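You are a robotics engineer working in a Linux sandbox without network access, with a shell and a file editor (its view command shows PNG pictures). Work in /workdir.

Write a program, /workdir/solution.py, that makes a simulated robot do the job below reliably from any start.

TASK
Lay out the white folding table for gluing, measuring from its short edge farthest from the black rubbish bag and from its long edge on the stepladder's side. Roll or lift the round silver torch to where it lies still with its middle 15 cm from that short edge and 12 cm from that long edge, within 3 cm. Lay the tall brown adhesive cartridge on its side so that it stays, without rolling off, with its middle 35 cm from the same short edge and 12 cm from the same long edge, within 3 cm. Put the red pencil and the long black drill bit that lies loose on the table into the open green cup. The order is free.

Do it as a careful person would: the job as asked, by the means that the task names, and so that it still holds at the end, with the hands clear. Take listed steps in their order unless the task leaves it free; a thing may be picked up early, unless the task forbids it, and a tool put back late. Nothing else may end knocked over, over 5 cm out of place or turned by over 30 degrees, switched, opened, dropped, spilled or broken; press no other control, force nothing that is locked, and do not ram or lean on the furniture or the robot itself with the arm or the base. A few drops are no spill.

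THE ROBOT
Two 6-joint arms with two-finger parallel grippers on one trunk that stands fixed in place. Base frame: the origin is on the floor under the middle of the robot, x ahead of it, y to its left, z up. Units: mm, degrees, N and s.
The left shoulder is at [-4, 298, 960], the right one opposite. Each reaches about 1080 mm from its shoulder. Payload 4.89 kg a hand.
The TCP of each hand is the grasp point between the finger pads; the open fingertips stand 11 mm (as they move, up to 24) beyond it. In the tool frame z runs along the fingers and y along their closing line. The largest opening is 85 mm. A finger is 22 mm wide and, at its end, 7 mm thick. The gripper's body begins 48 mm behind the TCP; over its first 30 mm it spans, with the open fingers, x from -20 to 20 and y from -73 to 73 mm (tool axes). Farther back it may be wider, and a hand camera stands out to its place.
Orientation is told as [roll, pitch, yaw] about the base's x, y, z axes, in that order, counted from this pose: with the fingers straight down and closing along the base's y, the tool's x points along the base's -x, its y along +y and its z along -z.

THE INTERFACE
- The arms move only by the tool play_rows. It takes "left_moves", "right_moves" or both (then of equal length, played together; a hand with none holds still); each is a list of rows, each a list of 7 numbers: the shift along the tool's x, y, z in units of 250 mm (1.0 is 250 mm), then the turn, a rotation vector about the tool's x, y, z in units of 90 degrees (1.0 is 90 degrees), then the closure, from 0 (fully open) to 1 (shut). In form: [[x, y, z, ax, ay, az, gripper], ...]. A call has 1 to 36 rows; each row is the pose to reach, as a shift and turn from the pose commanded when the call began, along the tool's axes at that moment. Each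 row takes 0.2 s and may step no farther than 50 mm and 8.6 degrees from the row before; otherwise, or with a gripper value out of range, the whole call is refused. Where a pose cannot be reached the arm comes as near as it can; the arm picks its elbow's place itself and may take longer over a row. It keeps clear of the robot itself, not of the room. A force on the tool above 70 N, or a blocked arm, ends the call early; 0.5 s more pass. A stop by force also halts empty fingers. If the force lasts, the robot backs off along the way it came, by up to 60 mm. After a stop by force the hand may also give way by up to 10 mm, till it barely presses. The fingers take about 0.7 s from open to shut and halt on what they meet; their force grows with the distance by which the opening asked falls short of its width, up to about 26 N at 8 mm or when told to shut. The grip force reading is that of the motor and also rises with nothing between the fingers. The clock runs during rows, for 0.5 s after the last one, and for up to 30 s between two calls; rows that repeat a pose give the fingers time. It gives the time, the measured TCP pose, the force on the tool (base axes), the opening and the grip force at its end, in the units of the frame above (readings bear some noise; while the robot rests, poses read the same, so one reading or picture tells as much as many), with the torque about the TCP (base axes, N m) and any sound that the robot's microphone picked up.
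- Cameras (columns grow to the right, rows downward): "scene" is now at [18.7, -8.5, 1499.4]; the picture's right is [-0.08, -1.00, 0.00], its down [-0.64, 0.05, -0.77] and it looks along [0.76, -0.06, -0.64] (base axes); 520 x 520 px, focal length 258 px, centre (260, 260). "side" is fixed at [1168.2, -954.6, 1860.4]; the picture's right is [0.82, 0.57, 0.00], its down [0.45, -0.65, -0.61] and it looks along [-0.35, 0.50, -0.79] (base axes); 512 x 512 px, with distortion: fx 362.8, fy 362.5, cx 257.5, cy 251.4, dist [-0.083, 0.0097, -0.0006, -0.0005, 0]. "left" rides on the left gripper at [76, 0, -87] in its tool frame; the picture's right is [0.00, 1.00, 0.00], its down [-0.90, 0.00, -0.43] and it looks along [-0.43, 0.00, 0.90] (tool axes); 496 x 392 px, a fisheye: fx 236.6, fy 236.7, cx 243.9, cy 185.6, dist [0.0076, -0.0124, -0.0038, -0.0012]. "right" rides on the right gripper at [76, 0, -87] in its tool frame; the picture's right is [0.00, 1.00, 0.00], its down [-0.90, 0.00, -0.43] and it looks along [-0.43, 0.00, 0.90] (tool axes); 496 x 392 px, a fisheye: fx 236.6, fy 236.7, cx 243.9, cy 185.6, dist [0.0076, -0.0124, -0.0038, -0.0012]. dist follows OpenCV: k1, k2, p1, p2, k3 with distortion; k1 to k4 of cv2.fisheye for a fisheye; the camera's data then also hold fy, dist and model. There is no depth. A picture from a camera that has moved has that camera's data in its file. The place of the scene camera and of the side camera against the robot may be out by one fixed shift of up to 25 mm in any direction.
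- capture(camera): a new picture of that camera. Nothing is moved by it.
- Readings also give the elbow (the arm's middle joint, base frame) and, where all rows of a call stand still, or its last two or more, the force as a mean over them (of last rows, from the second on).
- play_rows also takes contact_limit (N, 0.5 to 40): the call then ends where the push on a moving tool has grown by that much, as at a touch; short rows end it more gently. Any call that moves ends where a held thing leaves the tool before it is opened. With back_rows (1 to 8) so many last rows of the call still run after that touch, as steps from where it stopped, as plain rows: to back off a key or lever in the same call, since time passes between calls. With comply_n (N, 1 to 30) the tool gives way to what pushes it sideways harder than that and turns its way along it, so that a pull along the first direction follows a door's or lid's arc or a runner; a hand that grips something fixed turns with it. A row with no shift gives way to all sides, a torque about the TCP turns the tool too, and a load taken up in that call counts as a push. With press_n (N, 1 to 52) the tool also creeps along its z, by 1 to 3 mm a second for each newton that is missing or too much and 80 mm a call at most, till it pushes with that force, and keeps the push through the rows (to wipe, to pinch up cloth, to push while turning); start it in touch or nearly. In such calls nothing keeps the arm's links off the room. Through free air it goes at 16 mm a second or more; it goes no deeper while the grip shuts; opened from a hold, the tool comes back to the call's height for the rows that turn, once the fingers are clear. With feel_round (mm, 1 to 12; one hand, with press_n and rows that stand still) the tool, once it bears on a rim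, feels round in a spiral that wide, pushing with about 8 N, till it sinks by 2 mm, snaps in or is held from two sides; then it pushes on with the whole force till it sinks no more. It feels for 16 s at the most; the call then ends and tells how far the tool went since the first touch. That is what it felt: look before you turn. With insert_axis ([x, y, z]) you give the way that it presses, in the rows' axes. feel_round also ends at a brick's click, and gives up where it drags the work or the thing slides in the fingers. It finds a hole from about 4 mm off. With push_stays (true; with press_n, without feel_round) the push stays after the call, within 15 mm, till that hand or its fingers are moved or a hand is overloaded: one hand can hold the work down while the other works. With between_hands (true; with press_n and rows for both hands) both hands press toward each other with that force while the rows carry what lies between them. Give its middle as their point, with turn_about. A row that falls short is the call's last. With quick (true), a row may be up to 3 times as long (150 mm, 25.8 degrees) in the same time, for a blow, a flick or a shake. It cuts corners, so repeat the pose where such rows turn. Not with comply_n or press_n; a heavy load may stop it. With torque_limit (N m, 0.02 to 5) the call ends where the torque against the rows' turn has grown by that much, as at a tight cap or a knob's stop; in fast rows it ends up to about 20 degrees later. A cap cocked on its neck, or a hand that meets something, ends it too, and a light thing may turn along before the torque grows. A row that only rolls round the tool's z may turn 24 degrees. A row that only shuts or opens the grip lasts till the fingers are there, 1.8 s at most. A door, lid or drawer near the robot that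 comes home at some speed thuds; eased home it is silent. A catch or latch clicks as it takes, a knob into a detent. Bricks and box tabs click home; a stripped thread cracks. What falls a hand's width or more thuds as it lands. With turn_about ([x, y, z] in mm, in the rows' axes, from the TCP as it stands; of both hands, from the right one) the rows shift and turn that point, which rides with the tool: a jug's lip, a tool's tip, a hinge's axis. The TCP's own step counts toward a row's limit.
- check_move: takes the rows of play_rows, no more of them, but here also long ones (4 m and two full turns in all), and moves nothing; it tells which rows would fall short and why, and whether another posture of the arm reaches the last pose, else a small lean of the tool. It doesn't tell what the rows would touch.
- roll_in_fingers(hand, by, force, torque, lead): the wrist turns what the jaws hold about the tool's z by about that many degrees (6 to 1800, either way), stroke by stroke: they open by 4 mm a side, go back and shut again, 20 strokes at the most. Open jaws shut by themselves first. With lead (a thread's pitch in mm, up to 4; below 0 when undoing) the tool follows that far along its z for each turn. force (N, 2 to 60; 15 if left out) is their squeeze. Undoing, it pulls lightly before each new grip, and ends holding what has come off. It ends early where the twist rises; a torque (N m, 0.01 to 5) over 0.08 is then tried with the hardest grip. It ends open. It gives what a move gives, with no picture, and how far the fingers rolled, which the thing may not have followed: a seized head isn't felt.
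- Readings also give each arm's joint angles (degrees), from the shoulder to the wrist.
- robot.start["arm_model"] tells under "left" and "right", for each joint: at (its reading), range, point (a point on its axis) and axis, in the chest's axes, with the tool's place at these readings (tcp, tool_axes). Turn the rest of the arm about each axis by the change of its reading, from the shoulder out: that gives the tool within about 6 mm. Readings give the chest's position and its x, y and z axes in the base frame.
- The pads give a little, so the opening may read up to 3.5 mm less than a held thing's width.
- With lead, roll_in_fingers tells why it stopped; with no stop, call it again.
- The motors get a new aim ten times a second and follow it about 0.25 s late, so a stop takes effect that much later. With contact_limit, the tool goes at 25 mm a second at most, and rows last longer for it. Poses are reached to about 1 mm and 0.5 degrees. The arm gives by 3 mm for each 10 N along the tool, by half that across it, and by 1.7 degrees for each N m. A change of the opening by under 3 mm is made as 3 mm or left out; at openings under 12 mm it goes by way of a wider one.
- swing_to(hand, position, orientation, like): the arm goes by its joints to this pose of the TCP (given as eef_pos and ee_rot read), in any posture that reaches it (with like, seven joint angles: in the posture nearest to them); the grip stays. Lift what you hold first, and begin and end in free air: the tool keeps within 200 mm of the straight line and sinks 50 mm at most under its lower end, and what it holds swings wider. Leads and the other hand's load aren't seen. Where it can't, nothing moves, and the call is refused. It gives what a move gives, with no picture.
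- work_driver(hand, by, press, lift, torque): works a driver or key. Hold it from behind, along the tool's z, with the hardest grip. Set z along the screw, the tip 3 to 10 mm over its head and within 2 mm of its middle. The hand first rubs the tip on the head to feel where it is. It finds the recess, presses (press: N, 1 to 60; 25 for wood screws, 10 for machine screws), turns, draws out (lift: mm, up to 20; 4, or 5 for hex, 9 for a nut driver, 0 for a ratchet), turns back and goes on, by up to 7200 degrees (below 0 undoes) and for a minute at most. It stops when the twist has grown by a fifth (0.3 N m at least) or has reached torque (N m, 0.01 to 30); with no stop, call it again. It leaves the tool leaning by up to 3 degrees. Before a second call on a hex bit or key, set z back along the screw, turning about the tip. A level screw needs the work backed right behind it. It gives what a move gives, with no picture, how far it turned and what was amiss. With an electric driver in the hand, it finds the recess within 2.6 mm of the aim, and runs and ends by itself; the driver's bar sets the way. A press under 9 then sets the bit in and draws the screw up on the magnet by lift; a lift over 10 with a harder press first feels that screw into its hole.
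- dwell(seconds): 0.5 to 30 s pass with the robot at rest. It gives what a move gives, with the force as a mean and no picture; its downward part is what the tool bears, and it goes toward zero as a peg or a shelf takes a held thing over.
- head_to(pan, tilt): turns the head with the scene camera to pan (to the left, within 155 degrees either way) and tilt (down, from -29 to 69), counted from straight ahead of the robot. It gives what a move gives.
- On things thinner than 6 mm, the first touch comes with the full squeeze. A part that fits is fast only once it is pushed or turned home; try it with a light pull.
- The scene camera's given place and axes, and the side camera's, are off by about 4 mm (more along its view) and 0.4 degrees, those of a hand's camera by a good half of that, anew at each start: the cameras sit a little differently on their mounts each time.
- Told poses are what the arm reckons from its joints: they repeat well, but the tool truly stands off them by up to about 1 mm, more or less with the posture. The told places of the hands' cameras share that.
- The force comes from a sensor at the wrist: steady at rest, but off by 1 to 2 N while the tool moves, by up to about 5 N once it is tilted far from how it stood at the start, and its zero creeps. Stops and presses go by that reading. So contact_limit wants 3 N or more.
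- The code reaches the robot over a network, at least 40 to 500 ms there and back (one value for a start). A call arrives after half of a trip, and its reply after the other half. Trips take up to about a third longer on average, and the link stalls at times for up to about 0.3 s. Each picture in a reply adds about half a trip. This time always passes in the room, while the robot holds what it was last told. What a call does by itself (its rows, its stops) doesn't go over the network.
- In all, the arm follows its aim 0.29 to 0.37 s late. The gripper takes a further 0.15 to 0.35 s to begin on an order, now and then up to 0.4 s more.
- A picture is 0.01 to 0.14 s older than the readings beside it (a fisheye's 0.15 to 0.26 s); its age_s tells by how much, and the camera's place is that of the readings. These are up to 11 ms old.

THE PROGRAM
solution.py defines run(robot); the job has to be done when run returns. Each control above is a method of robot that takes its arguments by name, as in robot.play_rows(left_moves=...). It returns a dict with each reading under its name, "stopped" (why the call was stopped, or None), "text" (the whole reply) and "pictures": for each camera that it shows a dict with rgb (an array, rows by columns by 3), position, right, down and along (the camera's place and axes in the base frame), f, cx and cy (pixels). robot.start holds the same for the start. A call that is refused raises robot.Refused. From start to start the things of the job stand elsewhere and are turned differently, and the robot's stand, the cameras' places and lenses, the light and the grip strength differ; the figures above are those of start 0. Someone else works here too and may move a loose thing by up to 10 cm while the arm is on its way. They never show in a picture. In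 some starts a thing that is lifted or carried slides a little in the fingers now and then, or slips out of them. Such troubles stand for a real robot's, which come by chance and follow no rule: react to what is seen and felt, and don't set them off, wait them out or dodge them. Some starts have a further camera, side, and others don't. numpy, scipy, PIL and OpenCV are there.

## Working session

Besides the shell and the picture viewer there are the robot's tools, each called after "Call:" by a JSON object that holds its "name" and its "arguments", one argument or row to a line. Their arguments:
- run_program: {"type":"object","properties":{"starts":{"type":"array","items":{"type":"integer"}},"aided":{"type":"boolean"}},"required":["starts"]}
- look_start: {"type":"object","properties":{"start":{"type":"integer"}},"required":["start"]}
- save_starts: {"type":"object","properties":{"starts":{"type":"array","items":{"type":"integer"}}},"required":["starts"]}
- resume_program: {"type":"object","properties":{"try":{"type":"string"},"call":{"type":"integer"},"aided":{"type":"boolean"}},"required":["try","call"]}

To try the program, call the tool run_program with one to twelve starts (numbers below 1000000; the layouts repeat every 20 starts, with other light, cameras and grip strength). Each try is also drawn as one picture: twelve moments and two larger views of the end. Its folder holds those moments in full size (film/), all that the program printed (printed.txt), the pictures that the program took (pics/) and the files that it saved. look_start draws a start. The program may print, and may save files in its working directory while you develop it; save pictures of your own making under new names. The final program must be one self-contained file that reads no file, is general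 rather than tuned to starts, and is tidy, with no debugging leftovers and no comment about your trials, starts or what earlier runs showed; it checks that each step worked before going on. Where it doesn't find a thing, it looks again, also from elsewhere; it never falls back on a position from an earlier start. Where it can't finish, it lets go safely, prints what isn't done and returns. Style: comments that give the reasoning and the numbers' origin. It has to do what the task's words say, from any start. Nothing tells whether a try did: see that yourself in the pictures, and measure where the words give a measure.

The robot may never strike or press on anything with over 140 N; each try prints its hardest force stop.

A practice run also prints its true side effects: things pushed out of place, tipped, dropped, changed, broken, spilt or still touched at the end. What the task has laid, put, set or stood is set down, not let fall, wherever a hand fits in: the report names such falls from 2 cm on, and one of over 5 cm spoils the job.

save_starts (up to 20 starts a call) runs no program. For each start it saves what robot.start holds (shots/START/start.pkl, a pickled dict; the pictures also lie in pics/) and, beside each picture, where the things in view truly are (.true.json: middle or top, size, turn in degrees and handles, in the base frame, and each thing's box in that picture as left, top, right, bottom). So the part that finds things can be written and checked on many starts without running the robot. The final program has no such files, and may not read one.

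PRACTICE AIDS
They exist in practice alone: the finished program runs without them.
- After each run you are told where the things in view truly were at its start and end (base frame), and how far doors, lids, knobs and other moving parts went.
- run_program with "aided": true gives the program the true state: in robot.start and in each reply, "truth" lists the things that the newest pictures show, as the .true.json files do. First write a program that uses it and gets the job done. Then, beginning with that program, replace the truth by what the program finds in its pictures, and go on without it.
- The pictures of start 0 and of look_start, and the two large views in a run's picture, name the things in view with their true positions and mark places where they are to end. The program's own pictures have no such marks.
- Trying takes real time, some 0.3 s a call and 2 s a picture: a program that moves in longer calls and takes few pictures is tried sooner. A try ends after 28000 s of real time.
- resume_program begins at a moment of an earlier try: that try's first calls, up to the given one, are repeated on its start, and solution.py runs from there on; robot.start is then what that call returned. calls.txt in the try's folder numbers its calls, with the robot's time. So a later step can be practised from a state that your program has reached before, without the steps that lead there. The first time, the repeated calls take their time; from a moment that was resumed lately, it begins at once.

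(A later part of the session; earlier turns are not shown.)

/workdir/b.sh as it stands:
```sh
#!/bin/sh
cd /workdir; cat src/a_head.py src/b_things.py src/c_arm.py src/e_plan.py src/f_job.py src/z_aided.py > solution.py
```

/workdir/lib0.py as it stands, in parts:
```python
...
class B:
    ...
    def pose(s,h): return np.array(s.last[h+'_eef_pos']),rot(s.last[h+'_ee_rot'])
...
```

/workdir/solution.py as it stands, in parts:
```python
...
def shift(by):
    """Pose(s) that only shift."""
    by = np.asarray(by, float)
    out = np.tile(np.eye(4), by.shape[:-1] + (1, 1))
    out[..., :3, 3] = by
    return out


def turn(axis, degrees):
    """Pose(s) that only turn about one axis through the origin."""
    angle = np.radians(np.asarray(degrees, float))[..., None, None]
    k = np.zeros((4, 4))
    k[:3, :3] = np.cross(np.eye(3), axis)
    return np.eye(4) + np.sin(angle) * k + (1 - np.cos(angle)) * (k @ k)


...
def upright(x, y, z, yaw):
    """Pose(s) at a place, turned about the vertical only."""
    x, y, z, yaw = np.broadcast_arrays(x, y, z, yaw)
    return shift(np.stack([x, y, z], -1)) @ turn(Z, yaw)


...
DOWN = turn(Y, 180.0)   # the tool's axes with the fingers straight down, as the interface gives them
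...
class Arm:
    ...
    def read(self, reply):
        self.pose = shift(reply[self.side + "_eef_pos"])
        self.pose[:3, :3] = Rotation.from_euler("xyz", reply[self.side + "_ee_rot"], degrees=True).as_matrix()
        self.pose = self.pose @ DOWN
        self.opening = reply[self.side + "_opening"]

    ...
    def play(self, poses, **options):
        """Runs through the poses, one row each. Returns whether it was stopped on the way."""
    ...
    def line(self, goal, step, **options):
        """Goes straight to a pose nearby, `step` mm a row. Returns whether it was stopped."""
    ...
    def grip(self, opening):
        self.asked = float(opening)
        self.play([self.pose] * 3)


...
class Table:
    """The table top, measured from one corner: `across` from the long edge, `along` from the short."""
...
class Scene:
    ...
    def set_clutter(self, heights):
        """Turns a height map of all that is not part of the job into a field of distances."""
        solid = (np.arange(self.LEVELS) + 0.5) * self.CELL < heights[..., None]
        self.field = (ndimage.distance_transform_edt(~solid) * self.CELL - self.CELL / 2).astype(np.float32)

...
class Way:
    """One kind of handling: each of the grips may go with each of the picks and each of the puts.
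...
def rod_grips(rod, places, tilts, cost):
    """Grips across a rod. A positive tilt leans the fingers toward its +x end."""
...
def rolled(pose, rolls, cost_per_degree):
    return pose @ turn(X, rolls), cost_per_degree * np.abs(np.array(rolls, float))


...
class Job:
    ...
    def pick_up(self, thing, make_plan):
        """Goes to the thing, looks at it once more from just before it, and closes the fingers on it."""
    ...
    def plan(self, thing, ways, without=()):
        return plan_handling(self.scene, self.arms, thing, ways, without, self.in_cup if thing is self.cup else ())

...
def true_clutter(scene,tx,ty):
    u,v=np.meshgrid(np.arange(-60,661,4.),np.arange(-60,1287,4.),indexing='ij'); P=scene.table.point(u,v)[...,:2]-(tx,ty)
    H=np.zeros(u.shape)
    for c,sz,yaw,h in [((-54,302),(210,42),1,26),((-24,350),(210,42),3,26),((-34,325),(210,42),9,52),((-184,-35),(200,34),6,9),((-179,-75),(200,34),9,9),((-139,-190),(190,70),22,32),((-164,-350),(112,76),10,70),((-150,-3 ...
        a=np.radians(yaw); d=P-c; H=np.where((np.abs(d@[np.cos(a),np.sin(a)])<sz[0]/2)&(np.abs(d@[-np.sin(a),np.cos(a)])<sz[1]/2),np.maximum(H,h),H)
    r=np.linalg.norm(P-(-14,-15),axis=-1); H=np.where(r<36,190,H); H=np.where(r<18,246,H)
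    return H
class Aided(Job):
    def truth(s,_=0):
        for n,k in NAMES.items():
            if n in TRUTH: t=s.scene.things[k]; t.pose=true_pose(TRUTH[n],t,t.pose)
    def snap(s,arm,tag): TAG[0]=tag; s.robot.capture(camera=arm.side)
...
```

Call:
{"name": "run_program", "arguments": {
  "starts": [19,39,59],
  "aided": true
}}

```text
start 19: the program ran to its end; ended at 72 s after 30 calls; force stops 0; side effects: none; picture: runs/009_start19/film.png
truly, at the start (base frame, mm): torch middle [762.0, 333.0, 902.0], turned 0.0 degrees; folding table top [844.0, -150.0, 880.0], turned -90.0 degrees; adhesive cartridge middle [813.0, -71.0, 1022.0], turned 13.0 degrees; carpenter pencil middle [634.0, -111.0, 883.0], turned -13.0 degrees; green parts cup middle [646.0, -10.0, 935.0], turned -100.0 degrees; twist drill bit middle [582.0, -480.0, 884.0], turned 76.0 degrees
truly, at the end (base frame, mm): torch middle [759.0, 333.0, 902.0], turned -1.0 degrees; folding table top [844.0, -150.0, 880.0], turned -90.0 degrees; adhesive cartridge middle [813.0, -71.0, 1022.0], turned 13.0 degrees; carpenter pencil middle [634.0, -111.0, 883.0], turned -13.0 degrees; green parts cup middle [646.0, -10.0, 935.0], turned -100.0 degrees; twist drill bit middle [581.0, -487.0, 884.0], turned 76.0 degrees; open hinge carton front flap middle [911.0, 320.0, 986.0], turned to 61.9 degrees (shut 0.0, open 120.0); hinge pack middle [820.0, 200.0, 893.0], turned 3.0 degrees; hinge pack middle [810.0, 175.0, 919.0], turned 9.0 degrees; hinge pack middle [790.0, 152.0, 893.0], turned 1.0 degrees; open hinge carton right flap middle [989.0, 293.0, 991.0], turned to 92.0 degrees (shut 0.0, open 120.0); open hinge carton middle [980.0, 335.0, 915.0], turned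 -78.0 degrees; hinge leaflet middle [820.0, 55.0, 880.0], its own corners [[734.0, 90.0, 880.0], [761.0, -17.0, 880.0], [906.0, 20.0, 880.0], [880.0, 126.0, 881.0]], 100% lying open; impact driver middle [680.0, -500.0, 1018.0], turned 10.0 degrees; impact driver direction switch middle [691.0, -502.0, 1039.0], slid to 0.0 (shut 0.0, open 7.0); impact driver trigger middle [713.0, -494.0, 1025.0], slid to -0.0 (shut 0.0, open 8.0)
truly, parts that move: impact driver direction switch slides from 0 (shut) to 7 (open) mm: 0 at the start, 0 to 0 on the way, 0 at the end; impact driver trigger slides from 0 (shut) to 8 (open) mm: -0 at the start, -0 to -0 on the way, -0 at the end; impact driver chuck turns from 0 (shut) to 360 (open) degrees: 0 at the start, 0 to 0 on the way, 0 at the end; impact driver battery release catch turns from 0 (shut) to 14 (open) degrees: -0 at the start, -0 to -0 on the way, -0 at the end; organizer right latch turns from 0 (shut) to 60 (open) degrees: 0 at the start, 0 to 0 on the way, 0 at the end; organizer left latch turns from 0 (shut) to 60 (open) degrees: 0 at the start, 0 to 0 on the way, 0 at the end; open hinge carton front flap turns from 0 (shut) to 120 (open) degrees: 62 at the start, 61.9 to 62 on the way, 61.9 at the end; open hinge carton right flap turns from 0 (shut) to 120 (open) degrees: 92 at the start, 92 to 92 on the way, 92 at the end
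   #30 71.9 left 5r [743.4, 333.1, 1009.7] [0.7, 0.2, -0.1] F [-0.2, 0.4, 0.1] o 39.6

start 39: the program ran to its end; ended at 132 s after 78 calls; force stops 0; side effects: none; picture: runs/009_start39/film.png
truly, at the start (base frame, mm): torch middle [762.0, 333.0, 902.0], turned 0.0 degrees; adhesive cartridge middle [813.0, -71.0, 1022.0], turned 13.0 degrees; carpenter pencil middle [634.0, -111.0, 883.0], turned -13.0 degrees; green parts cup middle [646.0, -10.0, 935.0], turned -100.0 degrees; twist drill bit middle [582.0, -480.0, 884.0], turned 76.0 degrees; lid middle [830.0, -165.0, 1120.0], turned -115.0 degrees; cedar shim middle [665.0, -225.0, 884.0], turned 9.0 degrees; cedar shim middle [660.0, -185.0, 884.0], turned 6.0 degrees; impact driver middle [680.0, -500.0, 1018.0], turned 10.0 degrees; impact driver direction switch middle [691.0, -502.0, 1039.0], slid to 0.0 (shut 0.0, open 7.0); impact driver trigger middle [713.0, -494.0, 1025.0], slid to -0.0 (shut 0.0, open 8.0); impact driver chuck middle [759.0, -486.0, 1071.0], turned to 0.0 degrees (shut 0.0, open 360.0); plinth clip pack middle [705.0, -340.0, 896.0], turned 22.0 degrees; organizer left latch middle [807.0, -290.0, 957.0], turned to 0.0 degrees (shut 0.0, open 60.0); water bottle middle [830.0, -165.0, 1001.0], turned -115.0 degrees; organizer right latch middle [802.0, -420.0, 957.0], turned to 0.0 degrees (shut 0.0, open 60.0)
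truly, at the end (base frame, mm): torch middle [758.0, 333.0, 902.0], turned -1.0 degrees; adhesive cartridge middle [813.0, -71.0, 1022.0], turned 13.0 degrees; carpenter pencil middle [634.0, -111.0, 883.0], turned -13.0 degrees; green parts cup middle [646.0, -10.0, 935.0], turned -100.0 degrees; twist drill bit middle [581.0, -480.0, 884.0], turned 77.0 degrees; open hinge carton front flap middle [911.0, 320.0, 986.0], turned to 61.9 degrees (shut 0.0, open 120.0); hinge pack middle [820.0, 200.0, 893.0], turned 3.0 degrees; hinge pack middle [810.0, 175.0, 919.0], turned 9.0 degrees; hinge pack middle [790.0, 152.0, 893.0], turned 1.0 degrees; open hinge carton right flap middle [989.0, 293.0, 991.0], turned to 92.0 degrees (shut 0.0, open 120.0); open hinge carton middle [980.0, 335.0, 915.0], turned -78.0 degrees; hinge leaflet middle [820.0, 55.0, 880.0], its own corners [[734.0, 90.0, 880.0], [761.0, -17.0, 880.0], [906.0, 20.0, 880.0], [880.0, 126.0, 881.0]], 100% lying open; impact driver middle [680.0, -500.0, 1018.0], turned 10.0 degrees; impact driver direction switch middle [691.0, -502.0, 1039.0], slid to 0.0 (shut 0.0, open 7.0); impact driver trigger middle [713.0, -494.0, 1025.0], slid to -0.0 (shut 0.0, open 8.0); impact driver chuck middle [759.0, -486.0, 1071.0], turned to 0.0 degrees (shut 0.0, open 360.0)
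truly, parts that move: impact driver direction switch slides from 0 (shut) to 7 (open) mm: 0 at the start, 0 to 0 on the way, 0 at the end; impact driver trigger slides from 0 (shut) to 8 (open) mm: -0 at the start, -0 to -0 on the way, -0 at the end; impact driver chuck turns from 0 (shut) to 360 (open) degrees: 0 at the start, 0 to 0 on the way, 0 at the end; organizer left latch turns from 0 (shut) to 60 (open) degrees: 0 at the start, 0 to 0 on the way, 0 at the end; organizer right latch turns from 0 (shut) to 60 (open) degrees: 0 at the start, 0 to 0 on the way, 0 at the end; impact driver battery release catch turns from 0 (shut) to 14 (open) degrees: -0 at the start, -0 to -0 on the way, -0 at the end; open hinge carton front flap turns from 0 (shut) to 120 (open) degrees: 62 at the start, 61.9 to 62 on the way, 61.9 at the end; open hinge carton right flap turns from 0 (shut) to 120 (open) degrees: 92 at the start, 92 to 92 on the way, 92 at the end
   #78 132.2 left 5r [743.4, 332.8, 1009.4] [0.1, -0.2, -0.1] F [0.3, -0.1, 0.0] o 40.8

start 59: the program ran to its end; ended at 127 s after 81 calls; force stops 0; side effects: none; picture: runs/009_start59/film.png
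truly, at the start (base frame, mm): torch middle [762.0, 333.0, 902.0], turned 0.0 degrees; folding table top [844.0, -150.0, 880.0], turned -90.0 degrees; adhesive cartridge middle [813.0, -71.0, 1022.0], turned 13.0 degrees; carpenter pencil middle [634.0, -110.0, 883.0], turned -13.0 degrees; green parts cup middle [646.0, -10.0, 935.0], turned -100.0 degrees; twist drill bit middle [582.0, -480.0, 884.0], turned 76.0 degrees; cedar shim middle [660.0, -185.0, 884.0], turned 6.0 degrees; lid middle [830.0, -165.0, 1120.0], turned -115.0 degrees; cedar shim middle [665.0, -225.0, 884.0], turned 9.0 degrees; cam fitting middle [628.0, -21.0, 890.0], turned -98.0 degrees; cam fitting middle [659.0, -28.0, 890.0], turned -103.0 degrees; hinge pack middle [810.0, 175.0, 919.0], turned 9.0 degrees; hinge pack middle [790.0, 152.0, 893.0], turned 1.0 degrees; hinge pack middle [820.0, 200.0, 893.0], turned 3.0 degrees
truly, at the end (base frame, mm): torch middle [760.0, 333.0, 902.0], turned 0.0 degrees; folding table top [844.0, -150.0, 880.0], turned -90.0 degrees; adhesive cartridge middle [813.0, -71.0, 1022.0], turned 13.0 degrees; carpenter pencil middle [634.0, -110.0, 883.0], turned -13.0 degrees; green parts cup middle [646.0, -10.0, 935.0], turned -100.0 degrees; twist drill bit middle [581.0, -481.0, 884.0], turned 76.0 degrees; open hinge carton front flap middle [911.0, 320.0, 986.0], turned to 61.9 degrees (shut 0.0, open 120.0); hinge pack middle [820.0, 200.0, 893.0], turned 3.0 degrees; hinge pack middle [810.0, 175.0, 919.0], turned 9.0 degrees; hinge pack middle [790.0, 152.0, 893.0], turned 1.0 degrees; open hinge carton right flap middle [989.0, 293.0, 991.0], turned to 92.0 degrees (shut 0.0, open 120.0); open hinge carton middle [980.0, 335.0, 915.0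], turned -78.0 degrees; hinge leaflet middle [820.0, 55.0, 880.0], its own corners [[734.0, 90.0, 880.0], [761.0, -16.0, 880.0], [906.0, 20.0, 880.0], [879.0, 126.0, 881.0]], 100% lying open; impact driver middle [680.0, -500.0, 1018.0], turned 10.0 degrees; impact driver trigger middle [713.0, -494.0, 1025.0], slid to -0.0 (shut 0.0, open 8.0); impact driver chuck middle [759.0, -486.0, 1071.0], turned to 0.0 degrees (shut 0.0, open 360.0)
truly, parts that move: impact driver direction switch slides from 0 (shut) to 7 (open) mm: 0 at the start, 0 to 0 on the way, 0 at the end; impact driver trigger slides from 0 (shut) to 8 (open) mm: -0 at the start, -0 to -0 on the way, -0 at the end; impact driver chuck turns from 0 (shut) to 360 (open) degrees: 0 at the start, 0 to 0 on the way, 0 at the end; impact driver battery release catch turns from 0 (shut) to 14 (open) degrees: -0 at the start, -0 to -0 on the way, -0 at the end; organizer right latch turns from 0 (shut) to 60 (open) degrees: 0 at the start, 0 to 0 on the way, 0 at the end; organizer left latch turns from 0 (shut) to 60 (open) degrees: 0 at the start, 0 to 0 on the way, 0 at the end; open hinge carton front flap turns from 0 (shut) to 120 (open) degrees: 62 at the start, 61.9 to 62 on the way, 61.9 at the end; open hinge carton right flap turns from 0 (shut) to 120 (open) degrees: 92 at the start, 92 to 92 on the way, 92 at the end
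   #81 127.1 left 5r [744.4, 331.8, 1010.5] [-0.4, 0.4, 0.0] F [-0.2, 0.1, 0.2] o 39.7
```

```bash
cd /workdir; for s in 19 39 59; do echo == $s; grep "^IN\|plan" runs/009_start$s/log.txt | cut -c1-110 | awk 'NR<14 || NR%4==0 || /plan/'; done
```

```text
== 19
  plan bit right cost 27 grip [-57.  -0.  21.] [ 0.79  0.   -0.62] cam 0.79 toolz [ 0.19  0.76 -0.62] put [102
IN bit 32.8 0 z 67 [-19.   1.  78.] g [-0.8 -0.   0.6] 0.0 26.0
  plan torch left cost 1 grip [-18.  -0.  11.] [ 0.  0. -1.] cam -0.0 toolz [ 0.  0. -1.] put [120. 150.  19.]
IN torch 57.7 0 z 49 [-18.   0.   8.] g [-0. -0.  1.] 30.0 33.1
IN torch 59.0 2 z 50 [-18.  -0.   7.] g [ 0. -0.  1.] 30.0 33.0
IN torch 60.3 4 z 49 [-18.  -0.   7.] g [ 0. -0.  1.] 29.7 32.7
IN torch 61.6 6 z 50 [-18.   0.   7.] g [-0.  0.  1.] 29.7 32.8
IN torch 62.9 8 z 50 [-18.   0.   7.] g [-0.  0.  1.] 29.7 33.0
IN torch 64.2 10 z 49 [-18.   0.   7.] g [ 0. -0.  1.] 29.7 33.1
IN torch 65.5 12 z 50 [-18.   0.   7.] g [-0. -0.  1.] 29.7 32.9
IN torch 66.8 14 z 50 [-17.   0.   8.] g [ 0. -0.  1.] 29.7 32.6
IN torch 68.1 16 z 50 [-18.  -0.   7.] g [-0. -0.  1.] 29.7 32.8
== 39
  plan bit right cost 27 grip [-57.  -0.  21.] [ 0.79  0.   -0.62] cam 0.79 toolz [ 0.19  0.76 -0.62] put [102
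IN bit 32.0 0 z 67 [18. -0. 57.] g [-0.8 -0.   0.6] 7.6 42.9
IN bit 33.3 2 z 110 [18. -0. 58.] g [-0.8 -0.   0.6] 7.6 42.3
IN bit 34.6 4 z 152 [19. -1. 57.] g [-0.8 -0.   0.6] 7.6 42.8
IN bit 35.9 6 z 194 [18. -1. 57.] g [-0.8 -0.   0.6] 7.6 42.5
IN bit 37.2 8 z 237 [18. -0. 57.] g [-0.8 -0.   0.6] 7.6 42.5
IN bit 38.5 10 z 258 [19. -0. 57.] g [-0.8 -0.   0.6] 7.6 42.6
IN bit 39.8 12 z 264 [18. -1. 57.] g [-0.7 -0.1  0.7] 7.6 42.6
IN bit 41.1 14 z 271 [18. -0. 58.] g [-0.7 -0.1  0.7] 7.6 43.0
IN bit 42.4 16 z 278 [19. -0. 57.] g [-0.6 -0.2  0.8] 7.6 42.7
IN bit 43.7 18 z 284 [18.  0. 58.] g [-0.5 -0.2  0.8] 7.6 42.8
IN bit 45.0 20 z 291 [18. -0. 57.] g [-0.5 -0.3  0.8] 7.6 42.7
IN bit 46.4 22 z 297 [18. -0. 57.] g [-0.4 -0.3  0.9] 7.6 42.3
IN bit 50.3 28 z 316 [18.  0. 57.] g [-0.1 -0.3  1. ] 7.6 42.8
IN bit 55.5 36 z 343 [18.  0. 57.] g [ 0.2 -0.1  1. ] 7.6 42.5
IN bit 60.7 44 z 296 [18. -0. 57.] g [0.2 0.  1. ] 7.6 42.4
IN bit 66.0 52 z 245 [18.  0. 58.] g [0.2 0.  1. ] 7.6 43.3
IN bit 71.4 60 z 329 [18. -0. 57.] g [ 0.2 -0.   1. ] 7.6 42.6
IN bit 76.6 68 z 334 [18.  0. 57.] g [ 0.1 -0.2  1. ] 7.6 42.3
IN bit 81.9 76 z 307 [18.  1. 57.] g [-0.2 -0.3  0.9] 7.6 43.1
IN bit 87.1 84 z 280 [17. -1. 58.] g [-0.6 -0.2  0.8] 7.6 43.0
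IN bit 92.3 92 z 258 [16. -0. 58.] g [-0.8 -0.   0.6] 7.6 42.5
  plan torch left cost 1 grip [-18.  -0.  11.] [ 0.  0. -1.] cam -0.0 toolz [ 0.  0. -1.] put [120. 150.  19.]
IN torch 117.8 0 z 50 [-18.   1.   7.] g [-0. -0.  1.] 29.6 42.4
IN torch 123.2 8 z 50 [-18.   1.   8.] g [0. 0. 1.] 29.6 43.0
IN torch 128.4 16 z 49 [-18.   1.   7.] g [0. 0. 1.] 29.6 43.4
== 59
  plan bit right cost 27 grip [-57.  -0.  21.] [ 0.79  0.   -0.62] cam 0.79 toolz [ 0.19  0.76 -0.62] put [102
IN bit 30.7 0 z 68 [18. -0. 57.] g [-0.8 -0.   0.6] 7.7 38.7
IN bit 31.9 2 z 109 [18. -0. 57.] g [-0.8 -0.   0.6] 7.7 39.1
IN bit 33.0 4 z 151 [18. -1. 57.] g [-0.8  0.   0.6] 7.7 38.8
IN bit 34.2 6 z 193 [18.  0. 57.] g [-0.8 -0.   0.6] 7.7 38.2
IN bit 35.4 8 z 236 [18.  0. 57.] g [-0.8  0.   0.6] 7.7 38.9
IN bit 36.5 10 z 257 [18. -0. 57.] g [-0.8 -0.   0.6] 7.7 39.6
IN bit 37.7 12 z 263 [18. -1. 57.] g [-0.7 -0.1  0.7] 7.7 38.7
IN bit 38.9 14 z 270 [18.  0. 57.] g [-0.7 -0.1  0.7] 7.7 38.4
IN bit 40.0 16 z 277 [18. -0. 57.] g [-0.6 -0.2  0.8] 7.7 38.9
IN bit 41.2 18 z 284 [18. -0. 57.] g [-0.5 -0.2  0.8] 7.7 38.4
IN bit 42.4 20 z 290 [18.  0. 57.] g [-0.5 -0.3  0.8] 7.7 38.6
IN bit 43.8 22 z 296 [18. -0. 57.] g [-0.4 -0.3  0.9] 7.7 39.2
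IN bit 47.3 28 z 316 [18. -1. 57.] g [-0.1 -0.3  1. ] 7.7 38.8
IN bit 52.0 36 z 342 [18. -0. 57.] g [ 0.2 -0.1  1. ] 7.7 38.9
IN bit 56.6 44 z 296 [18.  0. 57.] g [0.2 0.  1. ] 7.7 38.5
IN bit 61.3 52 z 246 [18. -0. 57.] g [0.2 0.  1. ] 7.7 39.3
IN bit 65.9 60 z 329 [18. -0. 57.] g [ 0.2 -0.   1. ] 7.7 38.7
IN bit 70.7 68 z 332 [18. -0. 57.] g [ 0.1 -0.2  1. ] 7.7 38.9
IN bit 75.3 76 z 307 [17. -1. 57.] g [-0.3 -0.3  0.9] 7.7 39.1
IN bit 79.9 84 z 281 [18.  0. 57.] g [-0.6 -0.2  0.8] 7.7 39.2
IN bit 84.6 92 z 257 [18.  0. 57.] g [-0.8  0.   0.6] 7.7 38.0
IN bit 89.4 100 z 88 [18. -0. 57.] g [-0.8 -0.   0.6] 7.7 39.0
  plan torch left cost 1 grip [-18.  -0.  11.] [ 0.  0. -1.] cam -0.0 toolz [ 0.  0. -1.] put [120. 150.  19.]
IN torch 115.5 2 z 50 [-18.   1.   7.] g [0. 0. 1.] 29.4 38.9
IN torch 120.1 10 z 50 [-17.   1.   8.] g [0. 0. 1.] 29.4 39.3
```

```bash
cd /workdir; ./b.sh; cat >> solution.py <<'E'
class Exp(Aided):
    def survey(s):
        for a in s.arms: a.line(upright(480,300 if a.side=='left' else -450,1230,0)@turn(Y,-15)@DOWN,35)
        for a in s.arms: s.snap(a,'ready')
        b=TRUTH['impact driver']['centre']; tx,ty=b[0]+164,b[1]+350
        s.scene.table=T=Table(np.array([tx-300,ty+613]),X,-Y); s.scene.set_clutter(true_clutter(s.scene,tx,ty)); s.truth()
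    def work(s):
        s.survey(); s.cup_home=s.cup.pose
        for th,place,tilt in ((s.pencil,-30,0),(s.pencil,-56,42),(s.pencil,-56,42),(s.bit,44,-30),(s.bit,-44,52),(s.bit,44,-30),(s.torch,-18,0),(s.torch,-18,0)):
            s.truth()
            def ways():
                g=rod_grips(th,(place,),(tilt,),lambda p,t:0*p)
                return [Way(g,rolled(th.pose,(0,),0),rolled(th.pose,(0,),0),20)]
            try: plan=s.pick_up(th,lambda:s.plan(th,ways()))
            except Setback as e: print('IN',th.name,place,tilt,e); continue
            arm=plan.arm; HELD[0]=None; p0=arm.pose; out=[]
            for k,z in enumerate([0,10,20,30,45,60,80,100,100,100,100,100,100,100,100,70,40,10,0]):
                arm.play([shift(Z*z)@p0]); t=[t for n,t in TRUTH.items() if NAMES.get(n)==th.name][0]; r=s.robot.last
                rel=((np.array(t['centre'])-arm.pose[:3,3])@arm.pose[:3,:3]).round().astype(int)
                out.append(f"z{z}:{rel[0]},{rel[2]}")
                if arm.opening<3: out.append('LOST'); break
            print('IN',th.name,place,tilt,r[arm.side+'_finger_force'],' '.join(out))
            arm.grip(40); arm.line(shift(Z*80)@arm.pose,20)
Aided=Exp
E
```

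```text
(no output)
```

Call:
{"name": "run_program", "arguments": {
  "starts": [19],
  "aided": true
}}

```text
start 19: the program ran to its end; ended at 291 s after 189 calls; force stops 0; side effects: none; picture: runs/010_start19/film.png
truly, at the start (base frame, mm): torch middle [762.0, 333.0, 902.0], turned 0.0 degrees; folding table top [844.0, -150.0, 880.0], turned -90.0 degrees; adhesive cartridge middle [813.0, -71.0, 1022.0], turned 13.0 degrees; carpenter pencil middle [634.0, -111.0, 883.0], turned -13.0 degrees; green parts cup middle [646.0, -10.0, 935.0], turned -100.0 degrees; twist drill bit middle [582.0, -480.0, 884.0], turned 76.0 degrees
truly, at the end (base frame, mm): torch middle [761.0, 333.0, 902.0], turned 0.0 degrees; folding table top [844.0, -150.0, 880.0], turned -90.0 degrees; adhesive cartridge middle [813.0, -71.0, 1022.0], turned 13.0 degrees; carpenter pencil middle [633.0, -111.0, 883.0], turned -13.0 degrees; green parts cup middle [646.0, -10.0, 935.0], turned -100.0 degrees; twist drill bit middle [583.0, -481.0, 884.0], turned 76.0 degrees; open hinge carton front flap middle [912.0, 320.0, 986.0], turned to 61.8 degrees (shut 0.0, open 120.0); hinge pack middle [820.0, 200.0, 893.0], turned 3.0 degrees; hinge pack middle [810.0, 175.0, 919.0], turned 9.0 degrees; hinge pack middle [790.0, 152.0, 893.0], turned 1.0 degrees; open hinge carton right flap middle [989.0, 293.0, 991.0], turned to 92.0 degrees (shut 0.0, open 120.0); open hinge carton middle [980.0, 335.0, 915.0], turned -78.0 degrees; hinge leaflet middle [820.0, 55.0, 880.0], its own corners [[734.0, 90.0, 880.0], [761.0, -17.0, 880.0], [906.0, 20.0, 880.0], [880.0, 126.0, 881.0]], 100% lying open; impact driver middle [680.0, -500.0, 1018.0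], turned 10.0 degrees; impact driver direction switch middle [691.0, -502.0, 1039.0], slid to 0.0 (shut 0.0, open 7.0); impact driver trigger middle [713.0, -494.0, 1025.0], slid to -0.0 (shut 0.0, open 8.0)
truly, parts that move: impact driver direction switch slides from 0 (shut) to 7 (open) mm: 0 at the start, 0 to 0 on the way, 0 at the end; impact driver trigger slides from 0 (shut) to 8 (open) mm: -0 at the start, -0 to -0 on the way, -0 at the end; impact driver chuck turns from 0 (shut) to 360 (open) degrees: 0 at the start, 0 to 0 on the way, 0 at the end; impact driver battery release catch turns from 0 (shut) to 14 (open) degrees: -0 at the start, -0 to -0 on the way, -0 at the end; organizer right latch turns from 0 (shut) to 60 (open) degrees: 0 at the start, 0 to 0 on the way, 0 at the end; organizer left latch turns from 0 (shut) to 60 (open) degrees: 0 at the start, 0 to 0 on the way, 0 at the end; open hinge carton front flap turns from 0 (shut) to 120 (open) degrees: 61.9 at the start, 61.8 to 61.9 on the way, 61.8 at the end; open hinge carton right flap turns from 0 (shut) to 120 (open) degrees: 92 at the start, 92 to 92 on the way, 92 at the end
   #189 291.0 left 5r [744.7, 332.7, 989.9] [-0.5, -0.4, -0.1] F [-0.3, 0.0, 0.1] o 39.6
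```

```bash
cd /workdir; grep "^IN" runs/010_start19/log.txt
```

```text
IN pencil -30 0 no clear way to handle the pencil
IN pencil -56 42 32.9 z0:-32,60 z10:-32,60 z20:-33,60 z30:-33,60 z45:-32,60 z60:-33,60 z80:-32,60 z100:-33,60 z100:-32,60 z100:-33,60 z100:-32,60 z100:-33,60 z100:-32,60 z100:-32,61 z100:-32,60 z70:-33,60 z40:-32,60 z10:-32,60 z0:-33,59
IN pencil -56 42 32.9 z0:-32,60 z10:-32,61 z20:-32,61 z30:-32,60 z45:-33,61 z60:-33,60 z80:-32,61 z100:-32,60 z100:-32,60 z100:-33,61 z100:-32,60 z100:-32,60 z100:-32,60 z100:-32,60 z100:-33,61 z70:-32,60 z40:-32,60 z10:-32,61 z0:-33,60
IN bit 44 -30 32.7 z0:-29,43 z10:-29,44 z20:-30,44 z30:-29,44 z45:-29,43 z60:-29,44 z80:-29,44 z100:-29,44 z100:-29,44 z100:-29,43 z100:-29,44 z100:-29,44 z100:-30,44 z100:-30,44 z100:-30,44 z70:-29,43 z40:-29,44 z10:-29,43 z0:-29,44
IN bit -44 52 32.7 z0:18,58 z10:18,57 z20:18,57 z30:17,57 z45:18,58 z60:18,57 z80:18,57 z100:18,57 z100:19,57 z100:18,57 z100:18,57 z100:18,58 z100:18,57 z100:18,58 z100:18,57 z70:18,58 z40:18,58 z10:18,57 z0:18,58
IN bit 44 -30 32.9 z0:-29,44 z10:-29,44 z20:-29,44 z30:-29,44 z45:-29,44 z60:-29,44 z80:-29,44 z100:-29,44 z100:-29,44 z100:-29,44 z100:-29,44 z100:-29,44 z100:-29,44 z100:-29,44 z100:-29,44 z70:-28,44 z40:-29,44 z10:-29,44 z0:-29,44
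IN torch -18 0 32.7 z0:-17,8 z10:-17,8 z20:-18,8 z30:-18,8 z45:-17,8 z60:-17,8 z80:-18,8 z100:-18,8 z100:-18,8 z100:-18,9 z100:-18,8 z100:-18,9 z100:-17,9 z100:-17,8 z100:-18,8 z70:-18,9 z40:-17,8 z10:-17,8 z0:-17,8
IN torch -18 0 32.6 z0:-18,8 z10:-18,7 z20:-18,7 z30:-18,8 z45:-18,8 z60:-18,8 z80:-18,8 z100:-18,9 z100:-19,9 z100:-18,9 z100:-19,10 z100:-19,9 z100:-19,9 z100:-19,9 z100:-18,9 z70:-19,9 z40:-18,9 z10:-19,9 z0:-18,9
```

```bash
cd /workdir; python - <<'E'
s=open('solution.py').read()
s=s.replace("((s.pencil,-30,0),(s.pencil,-56,42),(s.pencil,-56,42),(s.bit,44,-30),(s.bit,-44,52),(s.bit,44,-30),(s.torch,-18,0),(s.torch,-18,0))","((s.bit,-44,52),(s.bit,-44,52),(s.bit,44,-30),(s.bit,30,-15),(s.bit,-44,52),(s.bit,44,-30),(s.pencil,-56,42),(s.pencil,-56,52),(s.torch,-18,0),(s.torch,-18,0))")
s=s.replace("enumerate([0,10,20,30,45,60,80,100,100,100,100,100,100,100,100,70,40,10,0])","enumerate([44,88,22,88,22,88,22,88,22,0])").replace("arm.play([shift(Z*z)@p0]);","arm.line(shift(Z*z)@p0,22.5);")
open('solution.py','w').write(s)
E
```

```text
(no output)
```

Call:
{"name": "run_program", "arguments": {
  "starts": [19],
  "aided": true
}}

```text
start 19: the program ran to its end; ended at 278 s after 135 calls; force stops 0; side effects: torch was let fall 4 cm into its place; picture: runs/011_start19/film.png
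truly, at the start (base frame, mm): torch middle [762.0, 333.0, 902.0], turned 0.0 degrees; folding table top [844.0, -150.0, 880.0], turned -90.0 degrees; adhesive cartridge middle [813.0, -71.0, 1022.0], turned 13.0 degrees; carpenter pencil middle [634.0, -111.0, 883.0], turned -13.0 degrees; green parts cup middle [646.0, -10.0, 935.0], turned -100.0 degrees; twist drill bit middle [582.0, -480.0, 884.0], turned 76.0 degrees
truly, at the end (base frame, mm): torch middle [749.0, 331.0, 902.0], turned -4.0 degrees; folding table top [844.0, -150.0, 880.0], turned -90.0 degrees; adhesive cartridge middle [813.0, -71.0, 1022.0], turned 13.0 degrees; carpenter pencil middle [633.0, -112.0, 883.0], turned -12.0 degrees; green parts cup middle [646.0, -10.0, 935.0], turned -100.0 degrees; twist drill bit middle [579.0, -586.0, 884.0], turned 79.0 degrees; open hinge carton front flap middle [911.0, 320.0, 986.0], turned to 61.8 degrees (shut 0.0, open 120.0); hinge pack middle [810.0, 175.0, 919.0], turned 9.0 degrees; hinge pack middle [820.0, 200.0, 893.0], turned 3.0 degrees; hinge pack middle [790.0, 152.0, 893.0], turned 1.0 degrees; open hinge carton right flap middle [989.0, 293.0, 991.0], turned to 92.0 degrees (shut 0.0, open 120.0); open hinge carton middle [980.0, 335.0, 915.0], turned -78.0 degrees; impact driver middle [680.0, -500.0, 1018.0], turned 10.0 degrees; impact driver direction switch middle [691.0, -502.0, 1039.0], slid to 0.0 (shut 0.0, open 7.0); hinge leaflet middle [820.0, 55.0, 880.0], its own corners [[734.0, 90.0, 880.0], [761.0, -17.0, 880.0], [906.0, 20.0, 880.0], [880.0, 126.0, 881.0]], 100% lying open; impact driver trigger middle [713.0, -494.0, 1025.0], slid to -0.0 (shut 0.0, open 8.0)
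truly, parts that move: impact driver direction switch slides from 0 (shut) to 7 (open) mm: 0 at the start, 0 to 0 on the way, 0 at the end; impact driver trigger slides from 0 (shut) to 8 (open) mm: -0 at the start, -0 to -0 on the way, -0 at the end; impact driver chuck turns from 0 (shut) to 360 (open) degrees: 0 at the start, 0 to 0 on the way, 0 at the end; impact driver battery release catch turns from 0 (shut) to 14 (open) degrees: -0 at the start, -0 to -0 on the way, -0 at the end; organizer right latch turns from 0 (shut) to 60 (open) degrees: 0 at the start, 0 to 0 on the way, 0 at the end; organizer left latch turns from 0 (shut) to 60 (open) degrees: 0 at the start, 0 to 0 on the way, 0 at the end; open hinge carton front flap turns from 0 (shut) to 120 (open) degrees: 61.9 at the start, 61.8 to 61.9 on the way, 61.8 at the end; open hinge carton right flap turns from 0 (shut) to 120 (open) degrees: 92 at the start, 92 to 92 on the way, 92 at the end
   #135 277.7 left 5r [743.2, 333.1, 1039.3] [0.2, 0.0, 0.3] F [0.2, 0.1, -0.3] o 39.9
```

```bash
cd /workdir; grep "^IN" runs/011_start19/log.txt; grep -B3 -A3 "left the tool" runs/011_start19/log.txt runs/009_start19/log.txt -h| cut -c1-200 | head -40;  grep -B6 -A1 "^IN bit" runs/009_start19/log.txt | cut -c1-200
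```

```text
IN bit -44 52 32.6 z44:18,58 z88:18,58 z22:18,58 z88:19,57 z22:18,57 z88:18,57 z22:18,57 z88:19,58 z22:18,57 z0:18,57
IN bit -44 52 32.7 z44:19,58 z88:19,58 z22:17,59 z88:18,59 z22:18,59 z88:18,59 z22:18,59 z88:18,59 z22:18,59 z0:19,58
IN bit 44 -30 32.6 z44:-28,43 z88:-28,43 z22:-28,43 z88:-29,43 z22:-29,44 z88:-28,43 z22:-28,43 z88:-28,43 z22:-28,43 z0:-29,44
IN bit 30 -15 no clear way to handle the bit
IN bit -44 52 24.1 z44:19,56 z88:-60,100 LOST
IN bit 44 -30 the fingers did not close on the bit
IN pencil -56 42 32.1 z44:-32,59 z88:-32,59 z22:-32,60 z88:-32,59 z22:-32,59 z88:-32,59 z22:-33,60 z88:-32,59 z22:-32,60 z0:-33,60
IN pencil -56 52 32.5 z44:26,67 z88:26,67 z22:26,68 z88:26,67 z22:26,68 z88:27,67 z22:26,67 z88:26,67 z22:26,68 z0:27,68
IN torch -18 0 32.6 z44:-18,8 z88:-18,7 z22:-18,8 z88:-18,7 z22:-19,7 z88:-18,7 z22:-18,7 z88:-18,7 z22:-18,7 z0:-18,7
IN torch -18 0 26.7 z44:-6,53 z88:-6,58 LOST
  HANDLE bit
   #62 125.4 right 2r [570.9, -535.4, 948.2] [0.4, 51.8, -102.5] F [-0.3, 0.5, 0.5] o 7.5  
      moved twist drill bit [583.0, -481.0, 884.0] -> [583.0, -481.0, 928.0] 77.0 0
   #63 126.7 right 2r [571.0, -535.6, 993.1] [0.5, 52.0, -102.5] F [-0.1, 0.7, 0.5] o 0.0  ['stopped in row 2 (right hand): the held thing left the tool; the commanded pose is now the measured one']
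      moved twist drill bit [583.0, -481.0, 928.0] -> [580.0, -495.0, 884.0] 79.0 0
IN bit -44 52 24.1 z44:19,56 z88:-60,100 LOST
   #64 128.8 right 3r [571.0, -535.7, 993.1] [0.5, 52.1, -102.5] F [0.0, 1.0, 0.3] o 39.9  
--
  HANDLE torch
   #132 272.9 left 2r [743.3, 333.0, 954.7] [0.2, 0.0, 0.3] F [0.2, 0.3, -0.5] o 27.6  
      moved torch [762.0, 333.0, 902.0] -> [749.0, 331.0, 902.0] -4.0 1
   #133 273.7 left 2r [743.4, 333.1, 959.7] [0.2, 0.0, 0.3] F [0.1, 0.0, 0.2] o 0.0  ['stopped in row 1 (left hand): the held thing left the tool; the commanded pose is now the measured one']
IN torch -18 0 26.7 z44:-6,53 z88:-6,58 LOST
   #134 275.8 left 3r [743.4, 333.2, 959.7] [0.2, 0.0, 0.3] F [0.0, 0.1, 0.2] o 39.9  
   #135 277.7 left 5r [743.2, 333.1, 1039.3] [0.2, 0.0, 0.3] F [0.2, 0.1, -0.3] o 39.9  
--
   #9 25.9 right 5r [568.6, -535.2, 904.7] [0.0, 51.9, -104.2] F [0.2, 0.6, 1.1] o 27.9 5 
   #10 27.8 right 3r [568.6, -535.2, 904.7] [0.0, 51.9, -104.2] F [-0.1, 0.6, 1.2] o 7.5  
  HANDLE bit
   #11 32.8 right 2r [568.3, -534.9, 947.0] [0.0, 51.9, -104.2] F [0.7, 0.1, 0.6] o 0.0  ['stopped in row 2 (right hand): the held thing left the tool; the commanded pose is now the measured one']
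      moved twist drill bit [582.0, -480.0, 884.0] -> [581.0, -487.0, 884.0] 76.0 0
IN bit 32.8 0 z 67 [-19.   1.  78.] g [-0.8 -0.   0.6] 0.0 26.0
   #12 34.9 right 3r [568.3, -535.0, 947.0] [0.0, 51.9, -104.2] F [0.4, 0.1, 1.0] o 39.9  
   #8 22.1 right 2r [568.3, -534.7, 976.4] [0.1, 52.2, -103.8] F [0.4, 0.3, 0.9] o 27.9  
   #9 25.9 right 5r [568.6, -535.2, 904.7] [0.0, 51.9, -104.2] F [0.2, 0.6, 1.1] o 27.9 5 
   #10 27.8 right 3r [568.6, -535.2, 904.7] [0.0, 51.9, -104.2] F [-0.1, 0.6, 1.2] o 7.5  
  HANDLE bit
   #11 32.8 right 2r [568.3, -534.9, 947.0] [0.0, 51.9, -104.2] F [0.7, 0.1, 0.6] o 0.0  ['stopped in row 2 (right hand): the held thing left the tool; the commanded pose is now the measured one']
      moved twist drill bit [582.0, -480.0, 884.0] -> [581.0, -487.0, 884.0] 76.0 0
IN bit 32.8 0 z 67 [-19.   1.  78.] g [-0.8 -0.   0.6] 0.0 26.0
   #12 34.9 right 3r [568.3, -535.0, 947.0] [0.0, 51.9, -104.2] F [0.4, 0.1, 1.0] o 39.9  
```

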